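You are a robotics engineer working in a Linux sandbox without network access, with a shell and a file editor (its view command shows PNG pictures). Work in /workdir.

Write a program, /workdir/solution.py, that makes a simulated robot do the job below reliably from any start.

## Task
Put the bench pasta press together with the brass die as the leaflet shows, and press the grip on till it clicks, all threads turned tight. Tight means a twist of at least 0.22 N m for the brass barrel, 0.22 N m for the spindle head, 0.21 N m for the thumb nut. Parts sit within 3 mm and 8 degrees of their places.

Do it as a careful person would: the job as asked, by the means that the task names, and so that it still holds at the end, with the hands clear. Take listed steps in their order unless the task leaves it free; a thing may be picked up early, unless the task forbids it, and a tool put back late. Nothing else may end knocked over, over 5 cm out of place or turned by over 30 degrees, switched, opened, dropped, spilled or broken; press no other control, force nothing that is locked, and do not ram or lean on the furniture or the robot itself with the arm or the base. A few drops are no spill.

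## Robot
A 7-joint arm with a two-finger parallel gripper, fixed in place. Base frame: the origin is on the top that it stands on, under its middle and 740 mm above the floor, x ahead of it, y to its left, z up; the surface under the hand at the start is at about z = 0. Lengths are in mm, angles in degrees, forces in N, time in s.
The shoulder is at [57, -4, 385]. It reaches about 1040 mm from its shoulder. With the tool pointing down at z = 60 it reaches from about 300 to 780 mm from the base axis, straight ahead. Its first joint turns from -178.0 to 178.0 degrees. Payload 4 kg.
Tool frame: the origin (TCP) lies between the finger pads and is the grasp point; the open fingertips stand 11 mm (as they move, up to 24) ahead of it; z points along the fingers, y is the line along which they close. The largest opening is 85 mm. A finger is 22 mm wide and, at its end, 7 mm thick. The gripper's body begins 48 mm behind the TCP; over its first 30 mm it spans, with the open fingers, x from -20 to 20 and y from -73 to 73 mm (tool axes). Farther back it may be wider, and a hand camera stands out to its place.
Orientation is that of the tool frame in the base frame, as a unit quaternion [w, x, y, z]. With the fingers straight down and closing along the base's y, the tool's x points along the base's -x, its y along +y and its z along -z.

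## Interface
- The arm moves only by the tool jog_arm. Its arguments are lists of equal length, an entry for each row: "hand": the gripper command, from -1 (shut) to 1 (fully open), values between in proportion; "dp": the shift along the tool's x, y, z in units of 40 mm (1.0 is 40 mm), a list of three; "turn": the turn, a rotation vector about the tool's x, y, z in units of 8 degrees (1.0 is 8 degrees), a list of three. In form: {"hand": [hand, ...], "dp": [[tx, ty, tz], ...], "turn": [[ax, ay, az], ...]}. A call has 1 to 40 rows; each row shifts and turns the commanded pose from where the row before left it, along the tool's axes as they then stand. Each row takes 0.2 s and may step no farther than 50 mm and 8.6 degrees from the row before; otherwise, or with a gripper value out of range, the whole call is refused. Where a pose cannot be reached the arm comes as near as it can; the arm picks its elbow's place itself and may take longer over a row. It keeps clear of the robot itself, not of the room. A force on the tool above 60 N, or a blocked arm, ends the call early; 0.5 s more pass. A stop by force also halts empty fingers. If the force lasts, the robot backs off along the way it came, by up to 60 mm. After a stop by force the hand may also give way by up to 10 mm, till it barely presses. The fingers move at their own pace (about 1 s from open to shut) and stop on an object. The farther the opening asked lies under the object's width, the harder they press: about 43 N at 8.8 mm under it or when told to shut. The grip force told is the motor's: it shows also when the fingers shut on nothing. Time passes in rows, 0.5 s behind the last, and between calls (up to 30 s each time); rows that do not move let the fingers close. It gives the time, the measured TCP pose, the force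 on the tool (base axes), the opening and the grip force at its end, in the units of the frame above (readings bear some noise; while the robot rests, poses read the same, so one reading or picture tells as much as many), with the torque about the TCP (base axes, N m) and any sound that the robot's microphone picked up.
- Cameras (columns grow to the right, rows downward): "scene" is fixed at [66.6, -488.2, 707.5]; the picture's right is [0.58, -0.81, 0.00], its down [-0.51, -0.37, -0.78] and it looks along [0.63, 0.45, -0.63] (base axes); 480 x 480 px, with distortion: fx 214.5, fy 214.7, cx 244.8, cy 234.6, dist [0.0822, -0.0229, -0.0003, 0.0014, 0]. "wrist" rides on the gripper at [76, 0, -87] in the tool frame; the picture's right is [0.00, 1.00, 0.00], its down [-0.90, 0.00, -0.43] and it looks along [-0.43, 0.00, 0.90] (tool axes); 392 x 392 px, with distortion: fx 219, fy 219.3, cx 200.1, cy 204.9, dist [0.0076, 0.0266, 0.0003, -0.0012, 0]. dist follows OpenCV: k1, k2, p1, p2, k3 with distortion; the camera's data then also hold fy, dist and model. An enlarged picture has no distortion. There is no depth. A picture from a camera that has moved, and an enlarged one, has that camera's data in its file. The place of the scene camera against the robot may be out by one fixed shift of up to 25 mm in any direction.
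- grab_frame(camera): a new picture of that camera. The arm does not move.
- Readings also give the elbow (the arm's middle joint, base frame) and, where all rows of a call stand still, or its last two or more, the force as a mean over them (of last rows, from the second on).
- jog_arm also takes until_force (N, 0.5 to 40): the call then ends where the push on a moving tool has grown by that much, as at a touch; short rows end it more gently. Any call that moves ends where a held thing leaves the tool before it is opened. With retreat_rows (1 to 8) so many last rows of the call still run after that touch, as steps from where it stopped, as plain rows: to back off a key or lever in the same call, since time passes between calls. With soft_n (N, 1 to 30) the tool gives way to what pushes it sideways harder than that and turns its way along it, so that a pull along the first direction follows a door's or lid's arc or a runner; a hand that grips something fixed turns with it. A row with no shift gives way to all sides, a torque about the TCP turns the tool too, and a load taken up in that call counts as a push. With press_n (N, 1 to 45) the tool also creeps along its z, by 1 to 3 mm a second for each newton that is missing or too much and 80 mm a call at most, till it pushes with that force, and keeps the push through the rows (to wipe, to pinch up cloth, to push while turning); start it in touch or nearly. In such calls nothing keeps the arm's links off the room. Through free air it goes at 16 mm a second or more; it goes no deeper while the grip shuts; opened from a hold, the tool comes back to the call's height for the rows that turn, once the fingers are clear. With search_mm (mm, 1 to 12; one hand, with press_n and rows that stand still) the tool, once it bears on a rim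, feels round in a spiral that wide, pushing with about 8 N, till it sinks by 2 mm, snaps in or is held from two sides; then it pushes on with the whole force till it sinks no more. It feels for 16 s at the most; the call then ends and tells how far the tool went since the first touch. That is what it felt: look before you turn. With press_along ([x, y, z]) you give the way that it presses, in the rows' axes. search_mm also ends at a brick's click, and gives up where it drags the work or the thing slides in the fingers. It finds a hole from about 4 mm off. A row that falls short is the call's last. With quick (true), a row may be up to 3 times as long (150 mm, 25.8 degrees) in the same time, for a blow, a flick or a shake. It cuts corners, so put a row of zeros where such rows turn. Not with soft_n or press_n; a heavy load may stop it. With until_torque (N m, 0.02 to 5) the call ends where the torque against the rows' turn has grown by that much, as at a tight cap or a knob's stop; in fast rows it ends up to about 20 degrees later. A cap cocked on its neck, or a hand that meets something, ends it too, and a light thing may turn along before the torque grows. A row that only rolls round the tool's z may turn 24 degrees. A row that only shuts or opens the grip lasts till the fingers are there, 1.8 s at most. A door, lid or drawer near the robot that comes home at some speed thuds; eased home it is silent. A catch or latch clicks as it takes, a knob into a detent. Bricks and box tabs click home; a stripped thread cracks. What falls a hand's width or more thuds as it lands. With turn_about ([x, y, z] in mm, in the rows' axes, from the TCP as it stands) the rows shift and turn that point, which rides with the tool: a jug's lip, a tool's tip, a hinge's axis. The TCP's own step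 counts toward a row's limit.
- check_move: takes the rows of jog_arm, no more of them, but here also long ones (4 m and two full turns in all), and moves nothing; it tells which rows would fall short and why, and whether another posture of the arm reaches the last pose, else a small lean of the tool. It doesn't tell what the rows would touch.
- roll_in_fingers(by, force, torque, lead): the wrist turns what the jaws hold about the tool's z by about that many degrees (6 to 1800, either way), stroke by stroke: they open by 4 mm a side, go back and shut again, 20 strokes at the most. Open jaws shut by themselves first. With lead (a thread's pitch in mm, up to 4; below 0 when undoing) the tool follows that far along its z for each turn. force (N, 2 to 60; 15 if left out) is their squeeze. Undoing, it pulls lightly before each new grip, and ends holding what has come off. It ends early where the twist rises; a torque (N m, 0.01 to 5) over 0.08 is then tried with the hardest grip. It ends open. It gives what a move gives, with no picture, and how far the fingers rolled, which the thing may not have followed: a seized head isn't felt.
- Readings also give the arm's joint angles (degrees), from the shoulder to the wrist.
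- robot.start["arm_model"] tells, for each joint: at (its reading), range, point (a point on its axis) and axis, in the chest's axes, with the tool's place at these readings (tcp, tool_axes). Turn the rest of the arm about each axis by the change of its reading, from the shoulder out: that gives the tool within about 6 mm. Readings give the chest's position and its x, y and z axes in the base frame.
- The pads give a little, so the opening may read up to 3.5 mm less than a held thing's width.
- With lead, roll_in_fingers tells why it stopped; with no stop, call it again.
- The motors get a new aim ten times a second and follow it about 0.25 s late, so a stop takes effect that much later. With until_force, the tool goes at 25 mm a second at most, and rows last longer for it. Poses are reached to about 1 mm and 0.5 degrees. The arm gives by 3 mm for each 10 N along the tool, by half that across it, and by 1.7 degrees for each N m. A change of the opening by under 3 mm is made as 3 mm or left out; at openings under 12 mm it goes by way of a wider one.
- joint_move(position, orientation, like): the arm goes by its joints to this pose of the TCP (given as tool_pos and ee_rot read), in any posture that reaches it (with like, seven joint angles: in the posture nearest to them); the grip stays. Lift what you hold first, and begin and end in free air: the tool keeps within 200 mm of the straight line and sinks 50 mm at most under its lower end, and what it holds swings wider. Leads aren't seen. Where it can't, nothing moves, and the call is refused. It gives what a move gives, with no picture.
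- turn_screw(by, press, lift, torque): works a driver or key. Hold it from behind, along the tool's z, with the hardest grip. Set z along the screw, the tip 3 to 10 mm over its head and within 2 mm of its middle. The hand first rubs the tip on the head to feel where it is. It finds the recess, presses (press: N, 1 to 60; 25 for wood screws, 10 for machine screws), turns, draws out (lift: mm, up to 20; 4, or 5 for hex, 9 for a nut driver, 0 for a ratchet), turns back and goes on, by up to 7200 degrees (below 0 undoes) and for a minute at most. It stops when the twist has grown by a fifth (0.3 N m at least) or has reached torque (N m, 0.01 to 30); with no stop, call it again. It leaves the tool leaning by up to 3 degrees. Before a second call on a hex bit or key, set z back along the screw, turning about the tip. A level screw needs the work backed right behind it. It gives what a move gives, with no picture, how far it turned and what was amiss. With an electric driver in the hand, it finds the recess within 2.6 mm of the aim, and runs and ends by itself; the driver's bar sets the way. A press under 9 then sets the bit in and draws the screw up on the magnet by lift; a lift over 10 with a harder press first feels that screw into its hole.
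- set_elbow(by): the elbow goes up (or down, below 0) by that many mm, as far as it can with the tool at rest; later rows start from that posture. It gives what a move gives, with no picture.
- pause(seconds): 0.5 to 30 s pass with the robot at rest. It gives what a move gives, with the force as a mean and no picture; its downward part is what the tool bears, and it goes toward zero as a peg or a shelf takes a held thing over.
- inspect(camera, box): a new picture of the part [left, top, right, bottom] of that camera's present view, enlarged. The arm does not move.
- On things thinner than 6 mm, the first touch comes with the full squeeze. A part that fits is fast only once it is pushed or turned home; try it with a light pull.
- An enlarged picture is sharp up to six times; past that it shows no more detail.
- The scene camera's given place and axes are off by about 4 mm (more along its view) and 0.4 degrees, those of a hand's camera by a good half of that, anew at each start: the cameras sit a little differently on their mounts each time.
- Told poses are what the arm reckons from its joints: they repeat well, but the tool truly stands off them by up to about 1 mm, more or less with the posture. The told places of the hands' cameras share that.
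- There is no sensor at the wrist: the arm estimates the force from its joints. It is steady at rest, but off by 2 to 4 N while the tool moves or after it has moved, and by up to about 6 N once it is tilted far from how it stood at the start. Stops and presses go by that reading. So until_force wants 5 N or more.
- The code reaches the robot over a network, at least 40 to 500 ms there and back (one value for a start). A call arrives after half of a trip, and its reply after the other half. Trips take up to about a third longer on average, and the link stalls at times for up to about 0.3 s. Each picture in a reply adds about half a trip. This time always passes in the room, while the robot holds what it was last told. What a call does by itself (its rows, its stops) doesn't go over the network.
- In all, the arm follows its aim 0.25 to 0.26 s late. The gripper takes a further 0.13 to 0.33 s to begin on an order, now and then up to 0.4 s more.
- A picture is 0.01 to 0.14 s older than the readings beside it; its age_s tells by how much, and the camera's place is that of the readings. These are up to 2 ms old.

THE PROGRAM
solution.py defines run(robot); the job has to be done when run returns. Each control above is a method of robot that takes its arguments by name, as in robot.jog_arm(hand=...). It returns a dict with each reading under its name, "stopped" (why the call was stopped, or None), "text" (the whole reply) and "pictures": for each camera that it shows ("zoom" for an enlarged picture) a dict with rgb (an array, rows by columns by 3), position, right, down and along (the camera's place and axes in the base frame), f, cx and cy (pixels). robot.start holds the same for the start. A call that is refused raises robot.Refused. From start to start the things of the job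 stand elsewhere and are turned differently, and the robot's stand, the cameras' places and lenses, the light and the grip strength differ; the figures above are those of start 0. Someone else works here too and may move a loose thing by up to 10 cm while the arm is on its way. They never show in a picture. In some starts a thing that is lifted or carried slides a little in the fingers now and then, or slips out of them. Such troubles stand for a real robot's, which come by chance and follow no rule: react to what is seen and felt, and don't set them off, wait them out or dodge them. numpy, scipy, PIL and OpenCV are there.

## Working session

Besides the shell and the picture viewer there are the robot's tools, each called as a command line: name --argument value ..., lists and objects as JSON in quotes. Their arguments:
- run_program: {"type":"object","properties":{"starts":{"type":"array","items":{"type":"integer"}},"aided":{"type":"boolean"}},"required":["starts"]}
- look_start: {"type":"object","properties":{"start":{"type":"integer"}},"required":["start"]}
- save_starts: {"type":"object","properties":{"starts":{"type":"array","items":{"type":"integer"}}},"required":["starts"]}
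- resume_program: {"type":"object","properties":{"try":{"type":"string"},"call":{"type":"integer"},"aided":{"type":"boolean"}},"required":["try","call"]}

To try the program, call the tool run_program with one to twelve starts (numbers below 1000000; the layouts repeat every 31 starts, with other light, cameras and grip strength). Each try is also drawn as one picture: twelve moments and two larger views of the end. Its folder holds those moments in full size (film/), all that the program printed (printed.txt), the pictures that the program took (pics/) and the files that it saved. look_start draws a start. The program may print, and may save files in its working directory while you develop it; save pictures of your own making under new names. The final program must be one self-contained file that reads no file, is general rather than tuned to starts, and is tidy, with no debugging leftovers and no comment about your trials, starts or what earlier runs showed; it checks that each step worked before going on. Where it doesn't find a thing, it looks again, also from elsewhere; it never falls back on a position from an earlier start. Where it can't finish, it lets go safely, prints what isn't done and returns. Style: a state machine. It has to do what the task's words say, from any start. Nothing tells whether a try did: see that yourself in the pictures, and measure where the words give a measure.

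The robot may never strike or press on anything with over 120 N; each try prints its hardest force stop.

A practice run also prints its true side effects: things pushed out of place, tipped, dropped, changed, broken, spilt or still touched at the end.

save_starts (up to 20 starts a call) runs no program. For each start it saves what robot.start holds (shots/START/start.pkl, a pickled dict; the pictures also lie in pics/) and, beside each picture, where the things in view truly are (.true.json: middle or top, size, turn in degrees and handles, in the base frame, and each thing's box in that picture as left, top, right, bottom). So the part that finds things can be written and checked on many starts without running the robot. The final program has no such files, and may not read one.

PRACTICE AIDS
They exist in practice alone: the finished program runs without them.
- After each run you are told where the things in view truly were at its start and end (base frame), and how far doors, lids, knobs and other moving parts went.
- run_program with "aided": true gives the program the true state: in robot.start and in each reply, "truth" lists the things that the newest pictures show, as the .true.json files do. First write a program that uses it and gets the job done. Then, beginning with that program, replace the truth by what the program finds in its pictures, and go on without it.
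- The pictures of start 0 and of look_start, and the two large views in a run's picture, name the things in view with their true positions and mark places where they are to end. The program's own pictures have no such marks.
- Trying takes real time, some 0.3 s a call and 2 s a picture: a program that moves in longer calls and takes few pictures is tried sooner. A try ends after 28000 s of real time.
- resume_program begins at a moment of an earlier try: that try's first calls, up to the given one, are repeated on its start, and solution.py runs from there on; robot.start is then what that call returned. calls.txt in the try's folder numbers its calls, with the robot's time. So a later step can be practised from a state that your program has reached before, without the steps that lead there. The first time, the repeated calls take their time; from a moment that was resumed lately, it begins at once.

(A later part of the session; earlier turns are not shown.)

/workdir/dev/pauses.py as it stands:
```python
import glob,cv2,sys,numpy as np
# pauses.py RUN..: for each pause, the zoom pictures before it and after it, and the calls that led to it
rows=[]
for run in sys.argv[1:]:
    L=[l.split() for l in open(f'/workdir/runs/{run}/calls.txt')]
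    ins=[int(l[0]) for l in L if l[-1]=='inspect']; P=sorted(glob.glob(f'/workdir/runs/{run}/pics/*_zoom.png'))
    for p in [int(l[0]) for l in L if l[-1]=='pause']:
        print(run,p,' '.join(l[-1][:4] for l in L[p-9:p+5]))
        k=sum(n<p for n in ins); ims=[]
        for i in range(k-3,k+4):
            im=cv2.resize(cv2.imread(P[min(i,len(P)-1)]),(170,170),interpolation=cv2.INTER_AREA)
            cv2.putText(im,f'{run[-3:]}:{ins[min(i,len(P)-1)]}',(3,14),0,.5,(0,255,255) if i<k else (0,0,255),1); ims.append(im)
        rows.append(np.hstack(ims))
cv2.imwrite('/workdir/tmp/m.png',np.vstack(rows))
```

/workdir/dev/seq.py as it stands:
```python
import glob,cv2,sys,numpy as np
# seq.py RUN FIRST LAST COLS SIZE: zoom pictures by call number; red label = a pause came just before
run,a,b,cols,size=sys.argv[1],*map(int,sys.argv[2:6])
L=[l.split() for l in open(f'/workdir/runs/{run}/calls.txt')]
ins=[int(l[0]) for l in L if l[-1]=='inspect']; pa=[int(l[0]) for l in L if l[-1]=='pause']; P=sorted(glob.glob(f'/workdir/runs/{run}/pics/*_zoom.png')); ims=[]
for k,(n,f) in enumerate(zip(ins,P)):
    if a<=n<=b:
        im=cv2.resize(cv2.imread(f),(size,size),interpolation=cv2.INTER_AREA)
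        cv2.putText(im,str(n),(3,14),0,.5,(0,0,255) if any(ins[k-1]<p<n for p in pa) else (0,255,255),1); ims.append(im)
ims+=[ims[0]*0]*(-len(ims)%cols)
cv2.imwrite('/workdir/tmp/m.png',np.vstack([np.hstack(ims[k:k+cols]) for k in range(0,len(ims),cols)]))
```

View /workdir/tmp/p1.png

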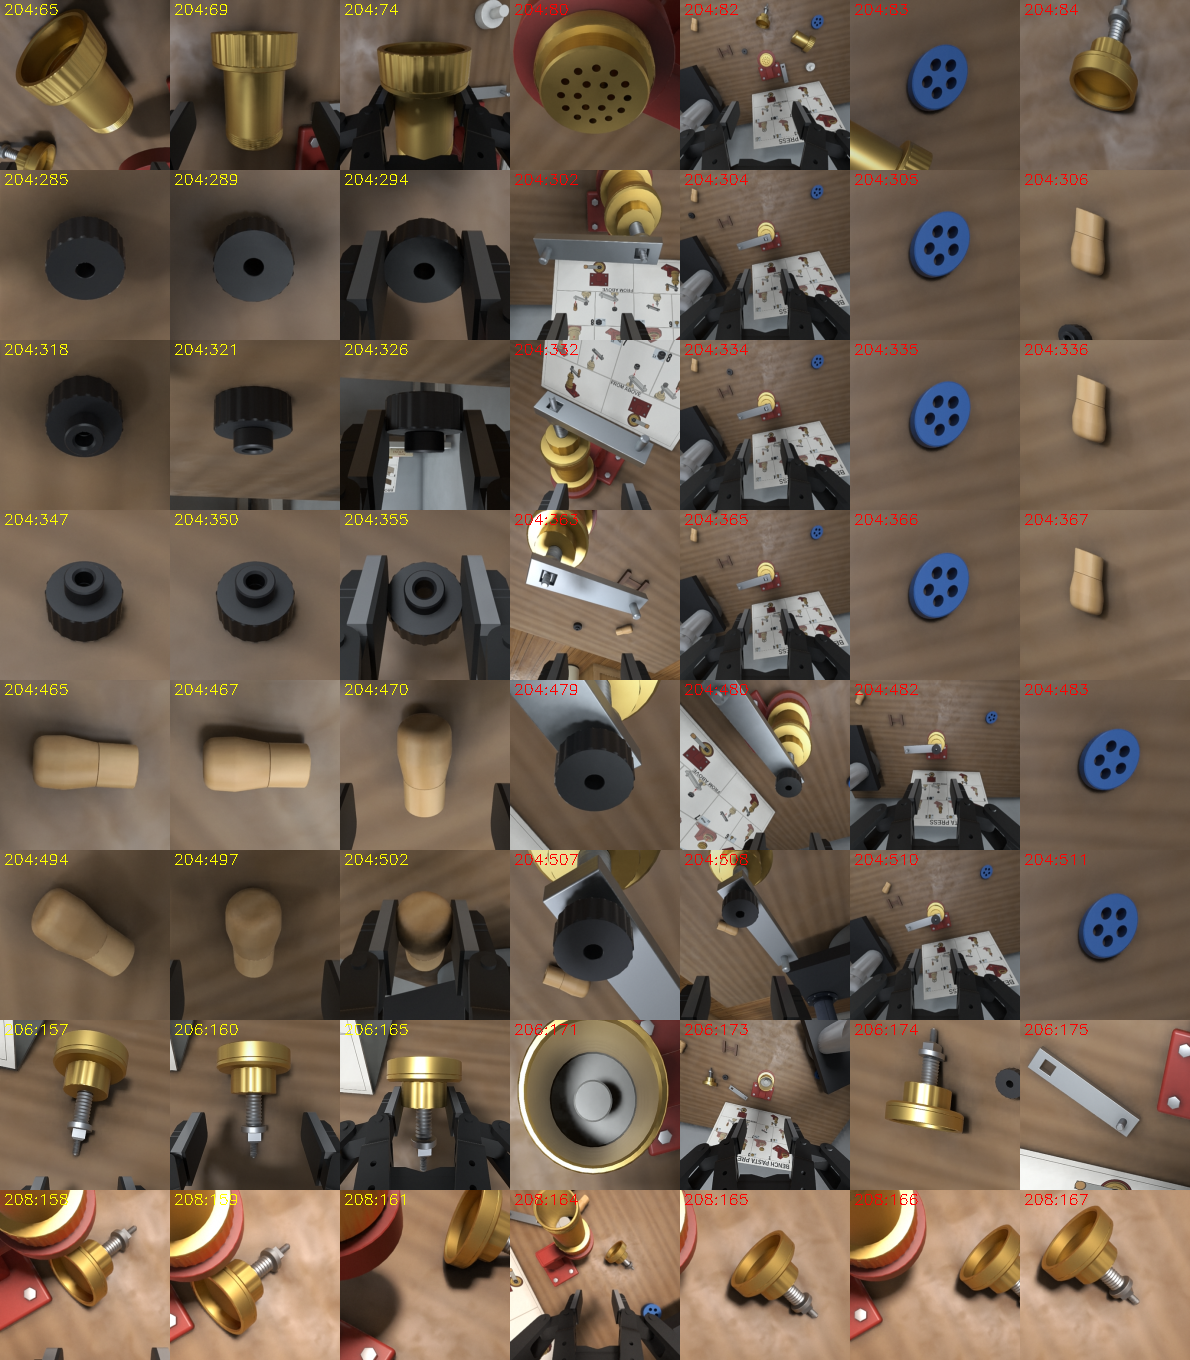

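View /workdir/tmp/p2.png

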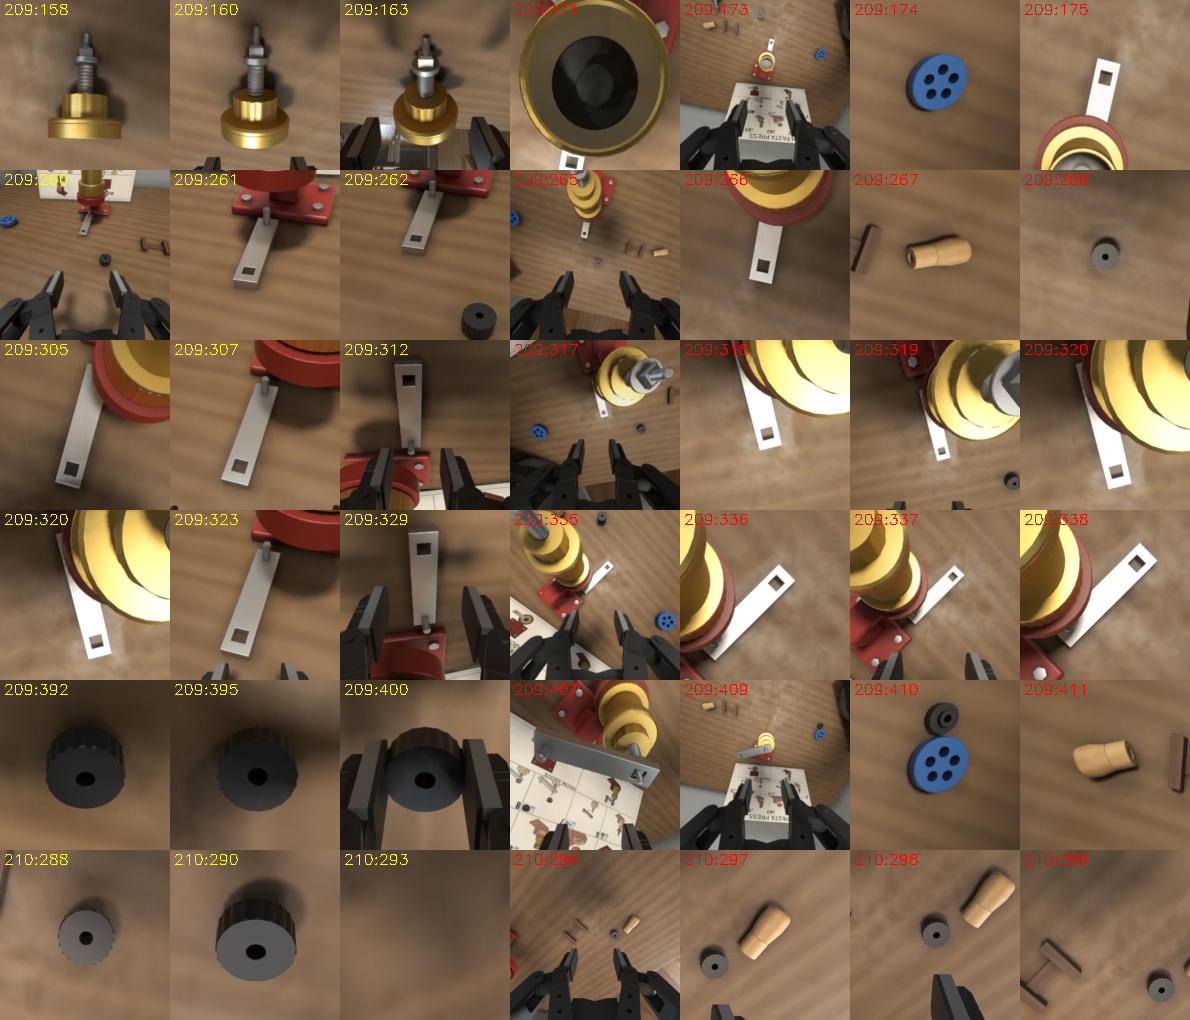

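View /workdir/tmp/p3.png

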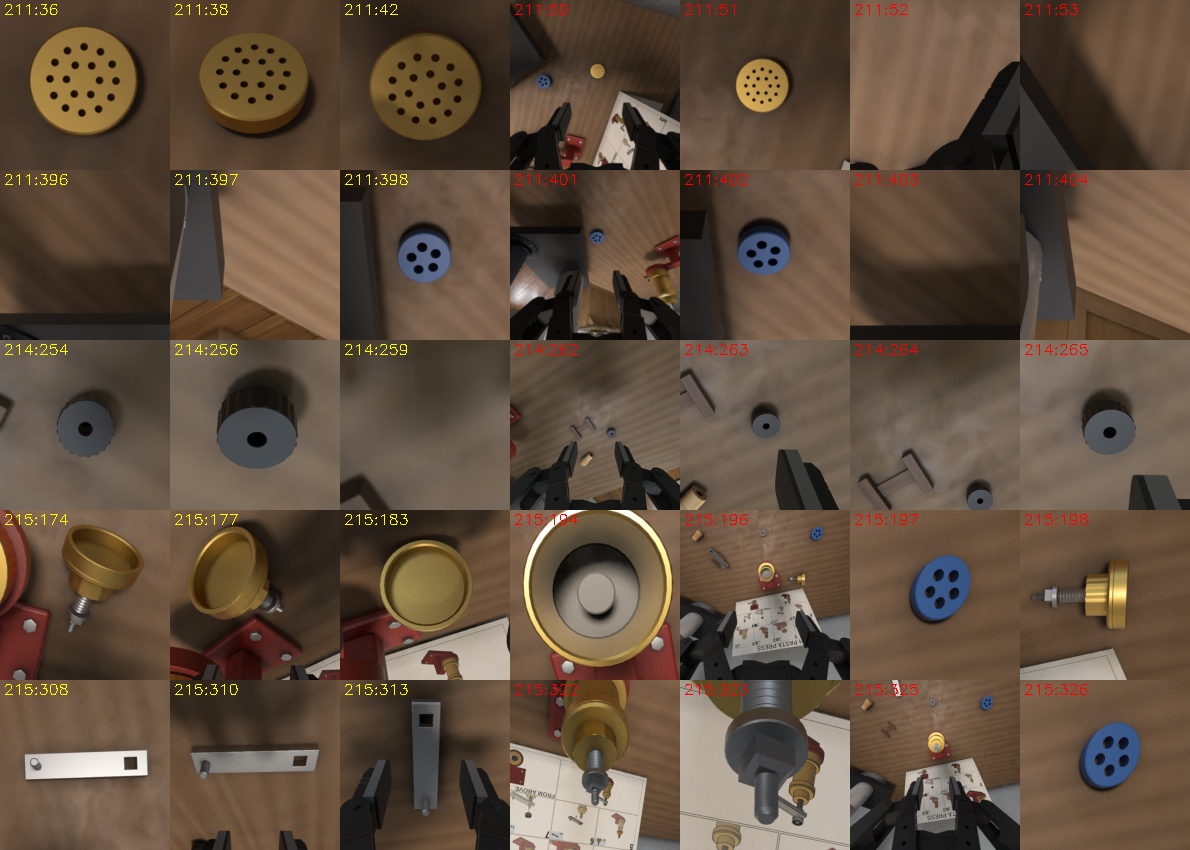

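```bash
cd /workdir; md5sum solution.py
```

```text
b4ea2a894bbca68115f14100ef796298  solution.py
```

run_program --starts '[216,217,218,219,220,221,222,223,224,225,226,227]'

```text
start 216: the program ran to its end; ended at 1255 s after 421 calls; force stops 0; side effects: none; picture: runs/060_start216/film.png
truly, at the start (base frame, mm): brass die middle [663.0, 359.0, 9.0], turned -180.0 degrees; piston middle [733.0, 113.0, 21.0], turned -4.0 degrees; crank arm middle [368.0, 378.0, 14.0], turned 93.0 degrees; brass barrel middle [659.0, 225.0, 33.0], turned 121.0 degrees; spindle head middle [512.0, 285.0, 19.0], turned 79.0 degrees; thumb nut middle [179.0, 230.0, 10.0], turned 159.0 degrees; wooden grip middle [270.0, 437.0, 13.0], turned 166.0 degrees; leaflet middle [525.0, -82.0, 133.0], turned -174.0 degrees; crank rest middle [308.0, 285.0, 6.0], turned -180.0 degrees
truly, at the end (base frame, mm): crank arm middle [473.0, 180.0, 258.0], turned -152.0 degrees; brass barrel middle [510.0, 200.0, 138.0], turned -61.0 degrees; spindle head middle [510.0, 200.0, 220.0], turned -151.0 degrees; thumb nut middle [510.0, 200.0, 264.0], turned 157.0 degrees; wooden grip middle [433.0, 158.0, 280.0], turned 151.0 degrees; leaflet middle [525.0, -82.0, 133.0], turned -174.0 degrees
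The press is together: its threads are tight and the grip has clicked on.

start 217: the program ran to its end; ended at 1147 s after 387 calls; force stops 0; side effects: none; picture: runs/060_start217/film.png
truly, at the start (base frame, mm): brass die middle [373.0, -124.0, 9.0], turned -12.0 degrees; piston middle [317.0, 188.0, 21.0], turned -28.0 degrees; crank arm middle [700.0, -289.0, 14.0], turned 49.0 degrees; brass barrel middle [257.0, 31.0, 33.0], turned 158.0 degrees; spindle head middle [777.0, -35.0, 19.0], turned 13.0 degrees; thumb nut middle [520.0, -112.0, 10.0], turned 83.0 degrees; wooden grip middle [663.0, -211.0, 13.0], turned 138.0 degrees; leaflet middle [531.0, 257.0, 133.0], turned -29.0 degrees; crank rest middle [500.0, -196.0, 6.0], turned -45.0 degrees
truly, at the end (base frame, mm): crank arm middle [452.0, -17.0, 258.0], turned -35.0 degrees; brass barrel middle [417.0, 7.0, 138.0], turned 120.0 degrees; spindle head middle [417.0, 7.0, 220.0], turned -124.0 degrees; thumb nut middle [417.0, 7.0, 264.0], turned 71.0 degrees; wooden grip middle [489.0, -43.0, 280.0], turned 90.0 degrees; crank rest middle [500.0, -196.0, 6.0], turned -45.0 degrees
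The press is together: its threads are tight and the grip has clicked on.

start 218: the program ran to its end; ended at 1216 s after 417 calls; force stops 0; side effects: none; picture: runs/060_start218/film.png
truly, at the start (base frame, mm): brass die middle [282.0, 270.0, 9.0], turned -134.0 degrees; piston middle [148.0, 403.0, 21.0], turned -80.0 degrees; crank arm middle [541.0, 183.0, 14.0], turned -12.0 degrees; brass barrel middle [354.0, 92.0, 33.0], turned -157.0 degrees; spindle head middle [495.0, 321.0, 19.0], turned 27.0 degrees; thumb nut middle [641.0, 144.0, 10.0], turned -93.0 degrees; wooden grip middle [750.0, 199.0, 13.0], turned 145.0 degrees; crank rest middle [608.0, 217.0, 6.0], turned 8.0 degrees
truly, at the end (base frame, mm): crank arm middle [420.0, 270.0, 258.0], turned -46.0 degrees; brass barrel middle [390.0, 300.0, 138.0], turned -75.0 degrees; spindle head middle [390.0, 300.0, 220.0], turned -45.0 degrees; thumb nut middle [390.0, 300.0, 264.0], turned -114.0 degrees; wooden grip middle [452.0, 237.0, 280.0], turned -110.0 degrees; crank rest middle [608.0, 217.0, 6.0], turned 8.0 degrees; leaflet middle [370.0, 574.0, 133.0], turned -4.0 degrees
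The press is together: its threads are tight and the grip has clicked on.

start 219: the program ran to its end; ended at 1136 s after 362 calls; force stops 0; side effects: none; picture: runs/060_start219/film.png
truly, at the start (base frame, mm): brass die middle [250.0, 256.0, 9.0], turned 158.0 degrees; piston middle [87.0, 347.0, 21.0], turned 13.0 degrees; crank arm middle [643.0, 146.0, 26.0], turned 145.0 degrees; brass barrel middle [510.0, 308.0, 33.0], turned 147.0 degrees; spindle head middle [477.0, 105.0, 19.0], turned -86.0 degrees; thumb nut middle [674.0, 281.0, 10.0], turned 123.0 degrees; wooden grip middle [613.0, 420.0, 13.0], turned 147.0 degrees; leaflet middle [336.0, 533.0, 133.0], turned 7.0 degrees
truly, at the end (base frame, mm): crank arm middle [428.0, 268.0, 258.0], turned 25.0 degrees; brass barrel middle [390.0, 250.0, 138.0], turned -59.0 degrees; spindle head middle [390.0, 250.0, 220.0], turned 116.0 degrees; thumb nut middle [390.0, 250.0, 264.0], turned 173.0 degrees; wooden grip middle [470.0, 287.0, 280.0], turned 118.0 degrees; leaflet middle [336.0, 533.0, 133.0], turned 7.0 degrees
The press is together: its threads are tight and the grip has clicked on.

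start 220: the program ran to its end; ended at 1298 s after 446 calls; force stops 0; side effects: none; picture: runs/060_start220/film.png
truly, at the start (base frame, mm): brass die middle [287.0, 303.0, 9.0], turned -22.0 degrees; piston middle [120.0, 325.0, 21.0], turned -11.0 degrees; crank arm middle [759.0, 103.0, 14.0], turned -63.0 degrees; brass barrel middle [470.0, 208.0, 33.0], turned 127.0 degrees; spindle head middle [555.0, 392.0, 19.0], turned 122.0 degrees; thumb nut middle [609.0, 319.0, 10.0], turned -60.0 degrees; wooden grip middle [681.0, 292.0, 13.0], turned -46.0 degrees; crank rest middle [642.0, 165.0, 6.0], turned 0.0 degrees
truly, at the end (base frame, mm): crank arm middle [470.0, 221.0, 258.0], turned -44.0 degrees; brass barrel middle [440.0, 250.0, 138.0], turned -167.0 degrees; spindle head middle [440.0, 250.0, 220.0], turned 46.0 degrees; thumb nut middle [440.0, 250.0, 264.0], turned -107.0 degrees; wooden grip middle [503.0, 189.0, 280.0], turned -58.0 degrees; crank rest middle [642.0, 165.0, 6.0], turned 0.0 degrees
The press is together: its threads are tight and the grip has clicked on.

start 221: the program ran to its end; ended at 1387 s after 477 calls; force stops 0; side effects: none; picture: runs/060_start221/film.png
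truly, at the start (base frame, mm): brass die middle [471.0, -283.0, 9.0], turned -79.0 degrees; piston middle [319.0, 273.0, 21.0], turned 58.0 degrees; crank arm middle [574.0, 52.0, 14.0], turned 140.0 degrees; brass barrel middle [253.0, 171.0, 33.0], turned 142.0 degrees; spindle head middle [633.0, -144.0, 19.0], turned -44.0 degrees; thumb nut middle [375.0, -47.0, 10.0], turned 77.0 degrees; wooden grip middle [684.0, -227.0, 13.0], turned -139.0 degrees; leaflet middle [669.0, 191.0, 133.0], turned -42.0 degrees
truly, at the end (base frame, mm): crank arm middle [510.0, -99.0, 258.0], turned -59.0 degrees; brass barrel middle [488.0, -64.0, 138.0], turned 149.0 degrees; spindle head middle [488.0, -64.0, 220.0], turned 31.0 degrees; thumb nut middle [488.0, -64.0, 264.0], turned 67.0 degrees; wooden grip middle [533.0, -139.0, 280.0], turned -116.0 degrees; crank rest middle [571.0, -266.0, 6.0], turned -45.0 degrees
The press is together: its threads are tight and the grip has clicked on.

start 222: the program ran to its end; ended at 1258 s after 370 calls; force stops 0; side effects: none; picture: runs/060_start222/film.png
truly, at the start (base frame, mm): brass die middle [167.0, 306.0, 9.0], turned -32.0 degrees; piston middle [339.0, 240.0, 21.0], turned 122.0 degrees; crank arm middle [602.0, 118.0, 14.0], turned 36.0 degrees; brass barrel middle [79.0, 508.0, 33.0], turned -111.0 degrees; spindle head middle [789.0, 307.0, 19.0], turned -1.0 degrees; thumb nut middle [457.0, 260.0, 10.0], turned 121.0 degrees; wooden grip middle [533.0, 338.0, 13.0], turned 85.0 degrees; leaflet middle [477.0, 583.0, 133.0], turned -5.0 degrees; blue die middle [120.0, 210.0, 9.0], turned 0.0 degrees
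truly, at the end (base frame, mm): crank arm middle [426.0, 278.0, 258.0], turned -31.0 degrees; brass barrel middle [390.0, 300.0, 138.0], turned 165.0 degrees; spindle head middle [390.0, 300.0, 220.0], turned 59.0 degrees; thumb nut middle [390.0, 300.0, 264.0], turned 88.0 degrees; wooden grip middle [465.0, 255.0, 280.0], turned 118.0 degrees; crank rest middle [592.0, 215.0, 6.0], turned 0.0 degrees
The press is together: its threads are tight and the grip has clicked on.

start 223: the program ran to its end; ended at 1227 s after 422 calls; force stops 0; side effects: none; picture: runs/060_start223/film.png
truly, at the start (base frame, mm): brass die middle [2.0, 450.0, 9.0], turned -167.0 degrees; piston middle [145.0, 318.0, 21.0], turned -116.0 degrees; crank arm middle [649.0, 218.0, 14.0], turned -106.0 degrees; brass barrel middle [228.0, 281.0, 33.0], turned -90.0 degrees; spindle head middle [738.0, 168.0, 19.0], turned -129.0 degrees; thumb nut middle [749.0, 401.0, 10.0], turned 82.0 degrees; wooden grip middle [459.0, 354.0, 13.0], turned -62.0 degrees; crank rest middle [569.0, 259.0, 6.0], turned 18.0 degrees
truly, at the end (base frame, mm): crank arm middle [377.0, 320.0, 258.0], turned 28.0 degrees; brass barrel middle [340.0, 300.0, 138.0], turned -61.0 degrees; spindle head middle [340.0, 300.0, 220.0], turned 118.0 degrees; thumb nut middle [340.0, 300.0, 264.0], turned 30.0 degrees; wooden grip middle [418.0, 341.0, 280.0], turned -58.0 degrees; leaflet middle [390.0, 599.0, 133.0], turned 4.0 degrees
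The press is together: its threads are tight and the grip has clicked on.

start 224: the program ran to its end; ended at 1186 s after 378 calls; force stops 0; side effects: none; picture: runs/060_start224/film.png
truly, at the start (base frame, mm): brass die middle [748.0, 319.0, 9.0], turned -180.0 degrees; piston middle [638.0, 104.0, 21.0], turned -51.0 degrees; crank arm middle [458.0, -37.0, 14.0], turned -72.0 degrees; brass barrel middle [710.0, 197.0, 33.0], turned 36.0 degrees; spindle head middle [483.0, 244.0, 19.0], turned 113.0 degrees; thumb nut middle [234.0, 105.0, 10.0], turned 26.0 degrees; wooden grip middle [402.0, -166.0, 13.0], turned -151.0 degrees; crank rest middle [369.0, -72.0, 6.0], turned -119.0 degrees; leaflet middle [738.0, -54.0, 133.0], turned -141.0 degrees
truly, at the end (base frame, mm): crank arm middle [466.0, 57.0, 258.0], turned -151.0 degrees; brass barrel middle [502.0, 78.0, 138.0], turned 116.0 degrees; spindle head middle [502.0, 78.0, 220.0], turned -60.0 degrees; thumb nut middle [502.0, 78.0, 264.0], turned -62.0 degrees; wooden grip middle [426.0, 34.0, 280.0], turned -106.0 degrees; crank rest middle [369.0, -72.0, 6.0], turned -119.0 degrees
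The press is together: its threads are tight and the grip has clicked on.

start 225: the program ran to its end; ended at 1594 s after 507 calls; force stops 0; side effects: none; picture: runs/060_start225/film.png
truly, at the start (base frame, mm): brass die middle [176.0, 427.0, 9.0], turned 11.0 degrees; piston middle [221.0, 321.0, 21.0], turned 41.0 degrees; crank arm middle [535.0, 444.0, 14.0], turned 149.0 degrees; brass barrel middle [372.0, 227.0, 33.0], turned -12.0 degrees; spindle head middle [763.0, 221.0, 19.0], turned -36.0 degrees; thumb nut middle [518.0, 287.0, 10.0], turned 113.0 degrees; wooden grip middle [524.0, 49.0, 13.0], turned -96.0 degrees; leaflet middle [339.0, 611.0, 133.0], turned 2.0 degrees; blue die middle [120.0, 210.0, 9.0], turned 0.0 degrees; crank rest middle [592.0, 215.0, 6.0], turned 0.0 degrees
truly, at the end (base frame, mm): crank arm middle [432.0, 299.0, 258.0], turned -1.0 degrees; brass barrel middle [390.0, 300.0, 138.0], turned 154.0 degrees; spindle head middle [390.0, 300.0, 220.0], turned -90.0 degrees; thumb nut middle [390.0, 300.0, 264.0], turned 136.0 degrees; wooden grip middle [478.0, 298.0, 280.0], turned -83.0 degrees; crank rest middle [592.0, 215.0, 6.0], turned 0.0 degrees
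The press is together: its threads are tight and the grip has clicked on.

start 226: the program ran to its end; ended at 1176 s after 527 calls; force stops 0; side effects: bench press leaflet is still touched; picture: runs/060_start226/film.png
truly, at the start (base frame, mm): brass die middle [254.0, 367.0, 9.0], turned 159.0 degrees; piston middle [244.0, 197.0, 21.0], turned -134.0 degrees; crank arm middle [647.0, 315.0, 23.0], turned 172.0 degrees; brass barrel middle [358.0, 39.0, 33.0], turned 120.0 degrees; spindle head middle [487.0, 254.0, 19.0], turned -174.0 degrees; thumb nut middle [350.0, 258.0, 10.0], turned 49.0 degrees; wooden grip middle [753.0, 279.0, 13.0], turned 140.0 degrees; crank rest middle [602.0, 299.0, 6.0], turned -38.0 degrees
truly, at the end (base frame, mm): crank arm middle [379.0, 342.0, 254.0], turned 105.0 degrees; brass barrel middle [390.0, 300.0, 138.0], turned -60.0 degrees; spindle head middle [390.0, 300.0, 220.0], turned -75.0 degrees; thumb nut middle [350.0, 258.0, 10.0], turned 49.0 degrees; wooden grip middle [754.0, 281.0, 13.0], turned 69.0 degrees; leaflet middle [579.0, 474.0, 142.0], turned -16.0 degrees; crank rest middle [602.0, 299.0, 6.0], turned -38.0 degrees
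Not done: thumb nut, wooden grip; the arm was stopped on its way: the arm was blocked; the commanded pose is now the measured one.

start 227: the program ran to its end; ended at 1273 s after 381 calls; force stops 0; side effects: none; picture: runs/060_start227/film.png
truly, at the start (base frame, mm): brass die middle [38.0, 371.0, 9.0], turned -16.0 degrees; piston middle [383.0, 233.0, 21.0], turned -15.0 degrees; crank arm middle [727.0, 143.0, 14.0], turned -77.0 degrees; brass barrel middle [162.0, 311.0, 33.0], turned 25.0 degrees; spindle head middle [473.0, 252.0, 19.0], turned -118.0 degrees; thumb nut middle [620.0, 159.0, 10.0], turned -179.0 degrees; wooden grip middle [524.0, 389.0, 13.0], turned 98.0 degrees; leaflet middle [320.0, 562.0, 133.0], turned 6.0 degrees; blue die middle [120.0, 210.0, 9.0], turned 0.0 degrees; crank rest middle [592.0, 215.0, 6.0], turned 0.0 degrees
truly, at the end (base frame, mm): crank arm middle [431.0, 292.0, 258.0], turned -11.0 degrees; brass barrel middle [390.0, 300.0, 138.0], turned 135.0 degrees; spindle head middle [390.0, 300.0, 220.0], turned -101.0 degrees; thumb nut middle [390.0, 300.0, 264.0], turned 170.0 degrees; wooden grip middle [476.0, 283.0, 280.0], turned 121.0 degrees; crank rest middle [592.0, 215.0, 6.0], turned 0.0 degrees
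The press is together: its threads are tight and the grip has clicked on.
```

```bash
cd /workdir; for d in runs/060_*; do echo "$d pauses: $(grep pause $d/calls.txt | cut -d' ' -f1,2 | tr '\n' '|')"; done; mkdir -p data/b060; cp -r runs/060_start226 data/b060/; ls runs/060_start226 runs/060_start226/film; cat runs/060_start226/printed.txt
```

```text
runs/060_start216 pauses: 49 113.3|
runs/060_start217 pauses: 
runs/060_start218 pauses: 332 1049.1|
runs/060_start219 pauses: 
runs/060_start220 pauses: 106 232.3|
runs/060_start221 pauses: 74 161.8|108 239.5|
runs/060_start222 pauses: 
runs/060_start223 pauses: 
runs/060_start224 pauses: 48 106.5|
runs/060_start225 pauses: 170 504.6|226 641.1|328 985.3|
runs/060_start226 pauses: 302 834.0|392 947.3|400 962.2|410 979.7|417 994.0|426 1014.1|433 1026.5|440 1037.6|448 1050.4|455 1063.7|463 1076.2|477 1099.0|496 1125.0|510 1151.5|
runs/060_start227 pauses: 131 422.2|
runs/060_start226:
calls.txt
film
film.png
pics
printed.txt
solution.py

runs/060_start226/film:
00_0s.png
01_54s.png
02_80s.png
03_129s.png
04_188s.png
05_236s.png
06_358s.png
07_463s.png
08_660s.png
09_916s.png
10_1018s.png
11_1176s.png
Not done: thumb nut, wooden grip; the arm was stopped on its way: the arm was blocked; the commanded pose is now the measured one.
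```

View /workdir/runs/060_start226/film.png

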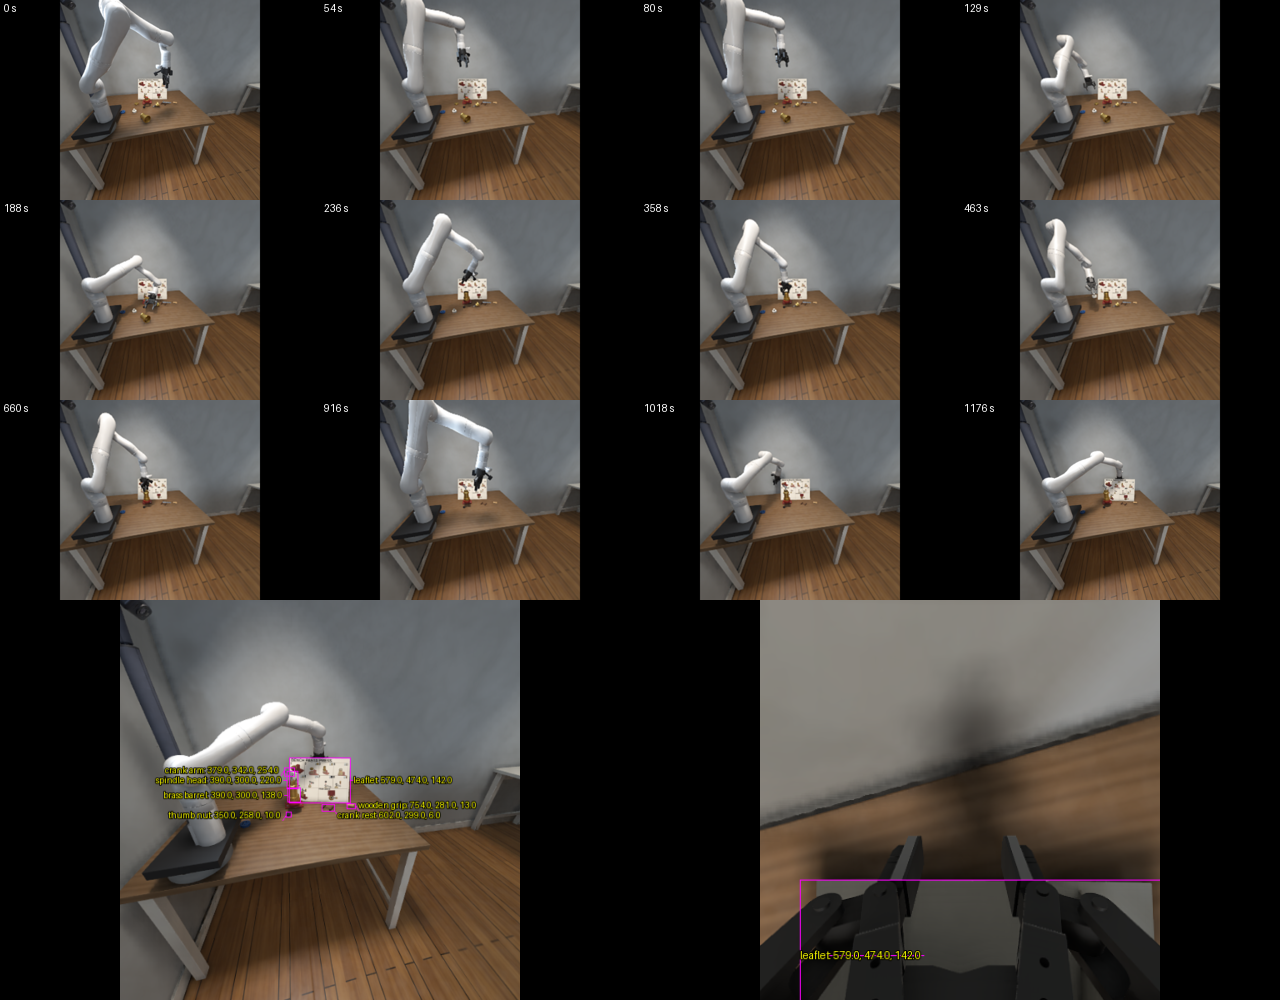

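```bash
cd /workdir; python - <<'EOF'
import glob,json,numpy as np
L=[l.split() for l in open('runs/060_start226/calls.txt')]
P=sorted(glob.glob('runs/060_start226/pics/*.json')); print(len(P),P[:3]); print(open(P[-1]).read()[:600])
print(' '.join(f"{l[0]}:{l[-1][:4]}" for l in L[255:430]))
EOF
python dev/seq.py 060_start226 262 420 9 140
```

```text
286 ['runs/060_start226/pics/000_scene.json', 'runs/060_start226/pics/000_wrist.json', 'runs/060_start226/pics/001_zoom.json']
{"position": [609.1, 682.4, 300.7], "right": [0.8656, -0.5007, 0.0029], "down": [-0.4922, -0.8519, -0.179], "along": [0.0921, 0.1535, -0.9838], "f": 671.2, "cx": 202.1, "cy": 210.8, "age_s": 0.11}
256:join 257:join 258:insp 259:insp 260:insp 261:insp 262:insp 263:insp 264:join 265:insp 266:jog_ 267:join 268:insp 269:jog_ 270:jog_ 271:jog_ 272:jog_ 273:insp 274:join 275:join 276:insp 277:jog_ 278:jog_ 279:insp 280:jog_ 281:jog_ 282:join 283:insp 284:join 285:insp 286:insp 287:insp 288:insp 289:insp 290:insp 291:join 292:insp 293:insp 294:insp 295:insp 296:join 297:insp 298:insp 299:insp 300:insp 301:insp 302:paus 303:join 304:insp 305:insp 306:insp 307:insp 308:insp 309:insp 310:insp 311:insp 312:insp 313:insp 314:insp 315:insp 316:insp 317:insp 318:insp 319:join 320:insp 321:insp 322:insp 323:insp 324:insp 325:insp 326:insp 327:insp 328:insp 329:join 330:join 331:join 332:insp 333:insp 334:insp 335:insp 336:insp 337:insp 338:insp 339:insp 340:insp 341:insp 342:join 343:join 344:join 345:insp 346:insp 347:insp 348:insp 349:insp 350:insp 351:insp 352:insp 353:insp 354:join 355:join 356:join 357:insp 358:insp 359:insp 360:insp 361:insp 362:join 363:insp 364:insp 365:insp 366:insp 367:insp 368:join 369:join 370:insp 371:insp 372:insp 373:insp 374:insp 375:insp 376:insp 377:insp 378:insp 379:insp 380:insp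 381:join 382:insp 383:insp 384:insp 385:insp 386:insp 387:insp 388:insp 389:insp 390:join 391:insp 392:paus 393:join 394:insp 395:insp 396:insp 397:insp 398:join 399:insp 400:paus 401:join 402:insp 403:insp 404:insp 405:insp 406:insp 407:insp 408:join 409:insp 410:paus 411:join 412:insp 413:insp 414:insp 415:insp 416:join 417:paus 418:join 419:insp 420:insp 421:insp 422:insp 423:insp 424:join 425:insp 426:paus 427:join 428:insp 429:insp 430:insp
```

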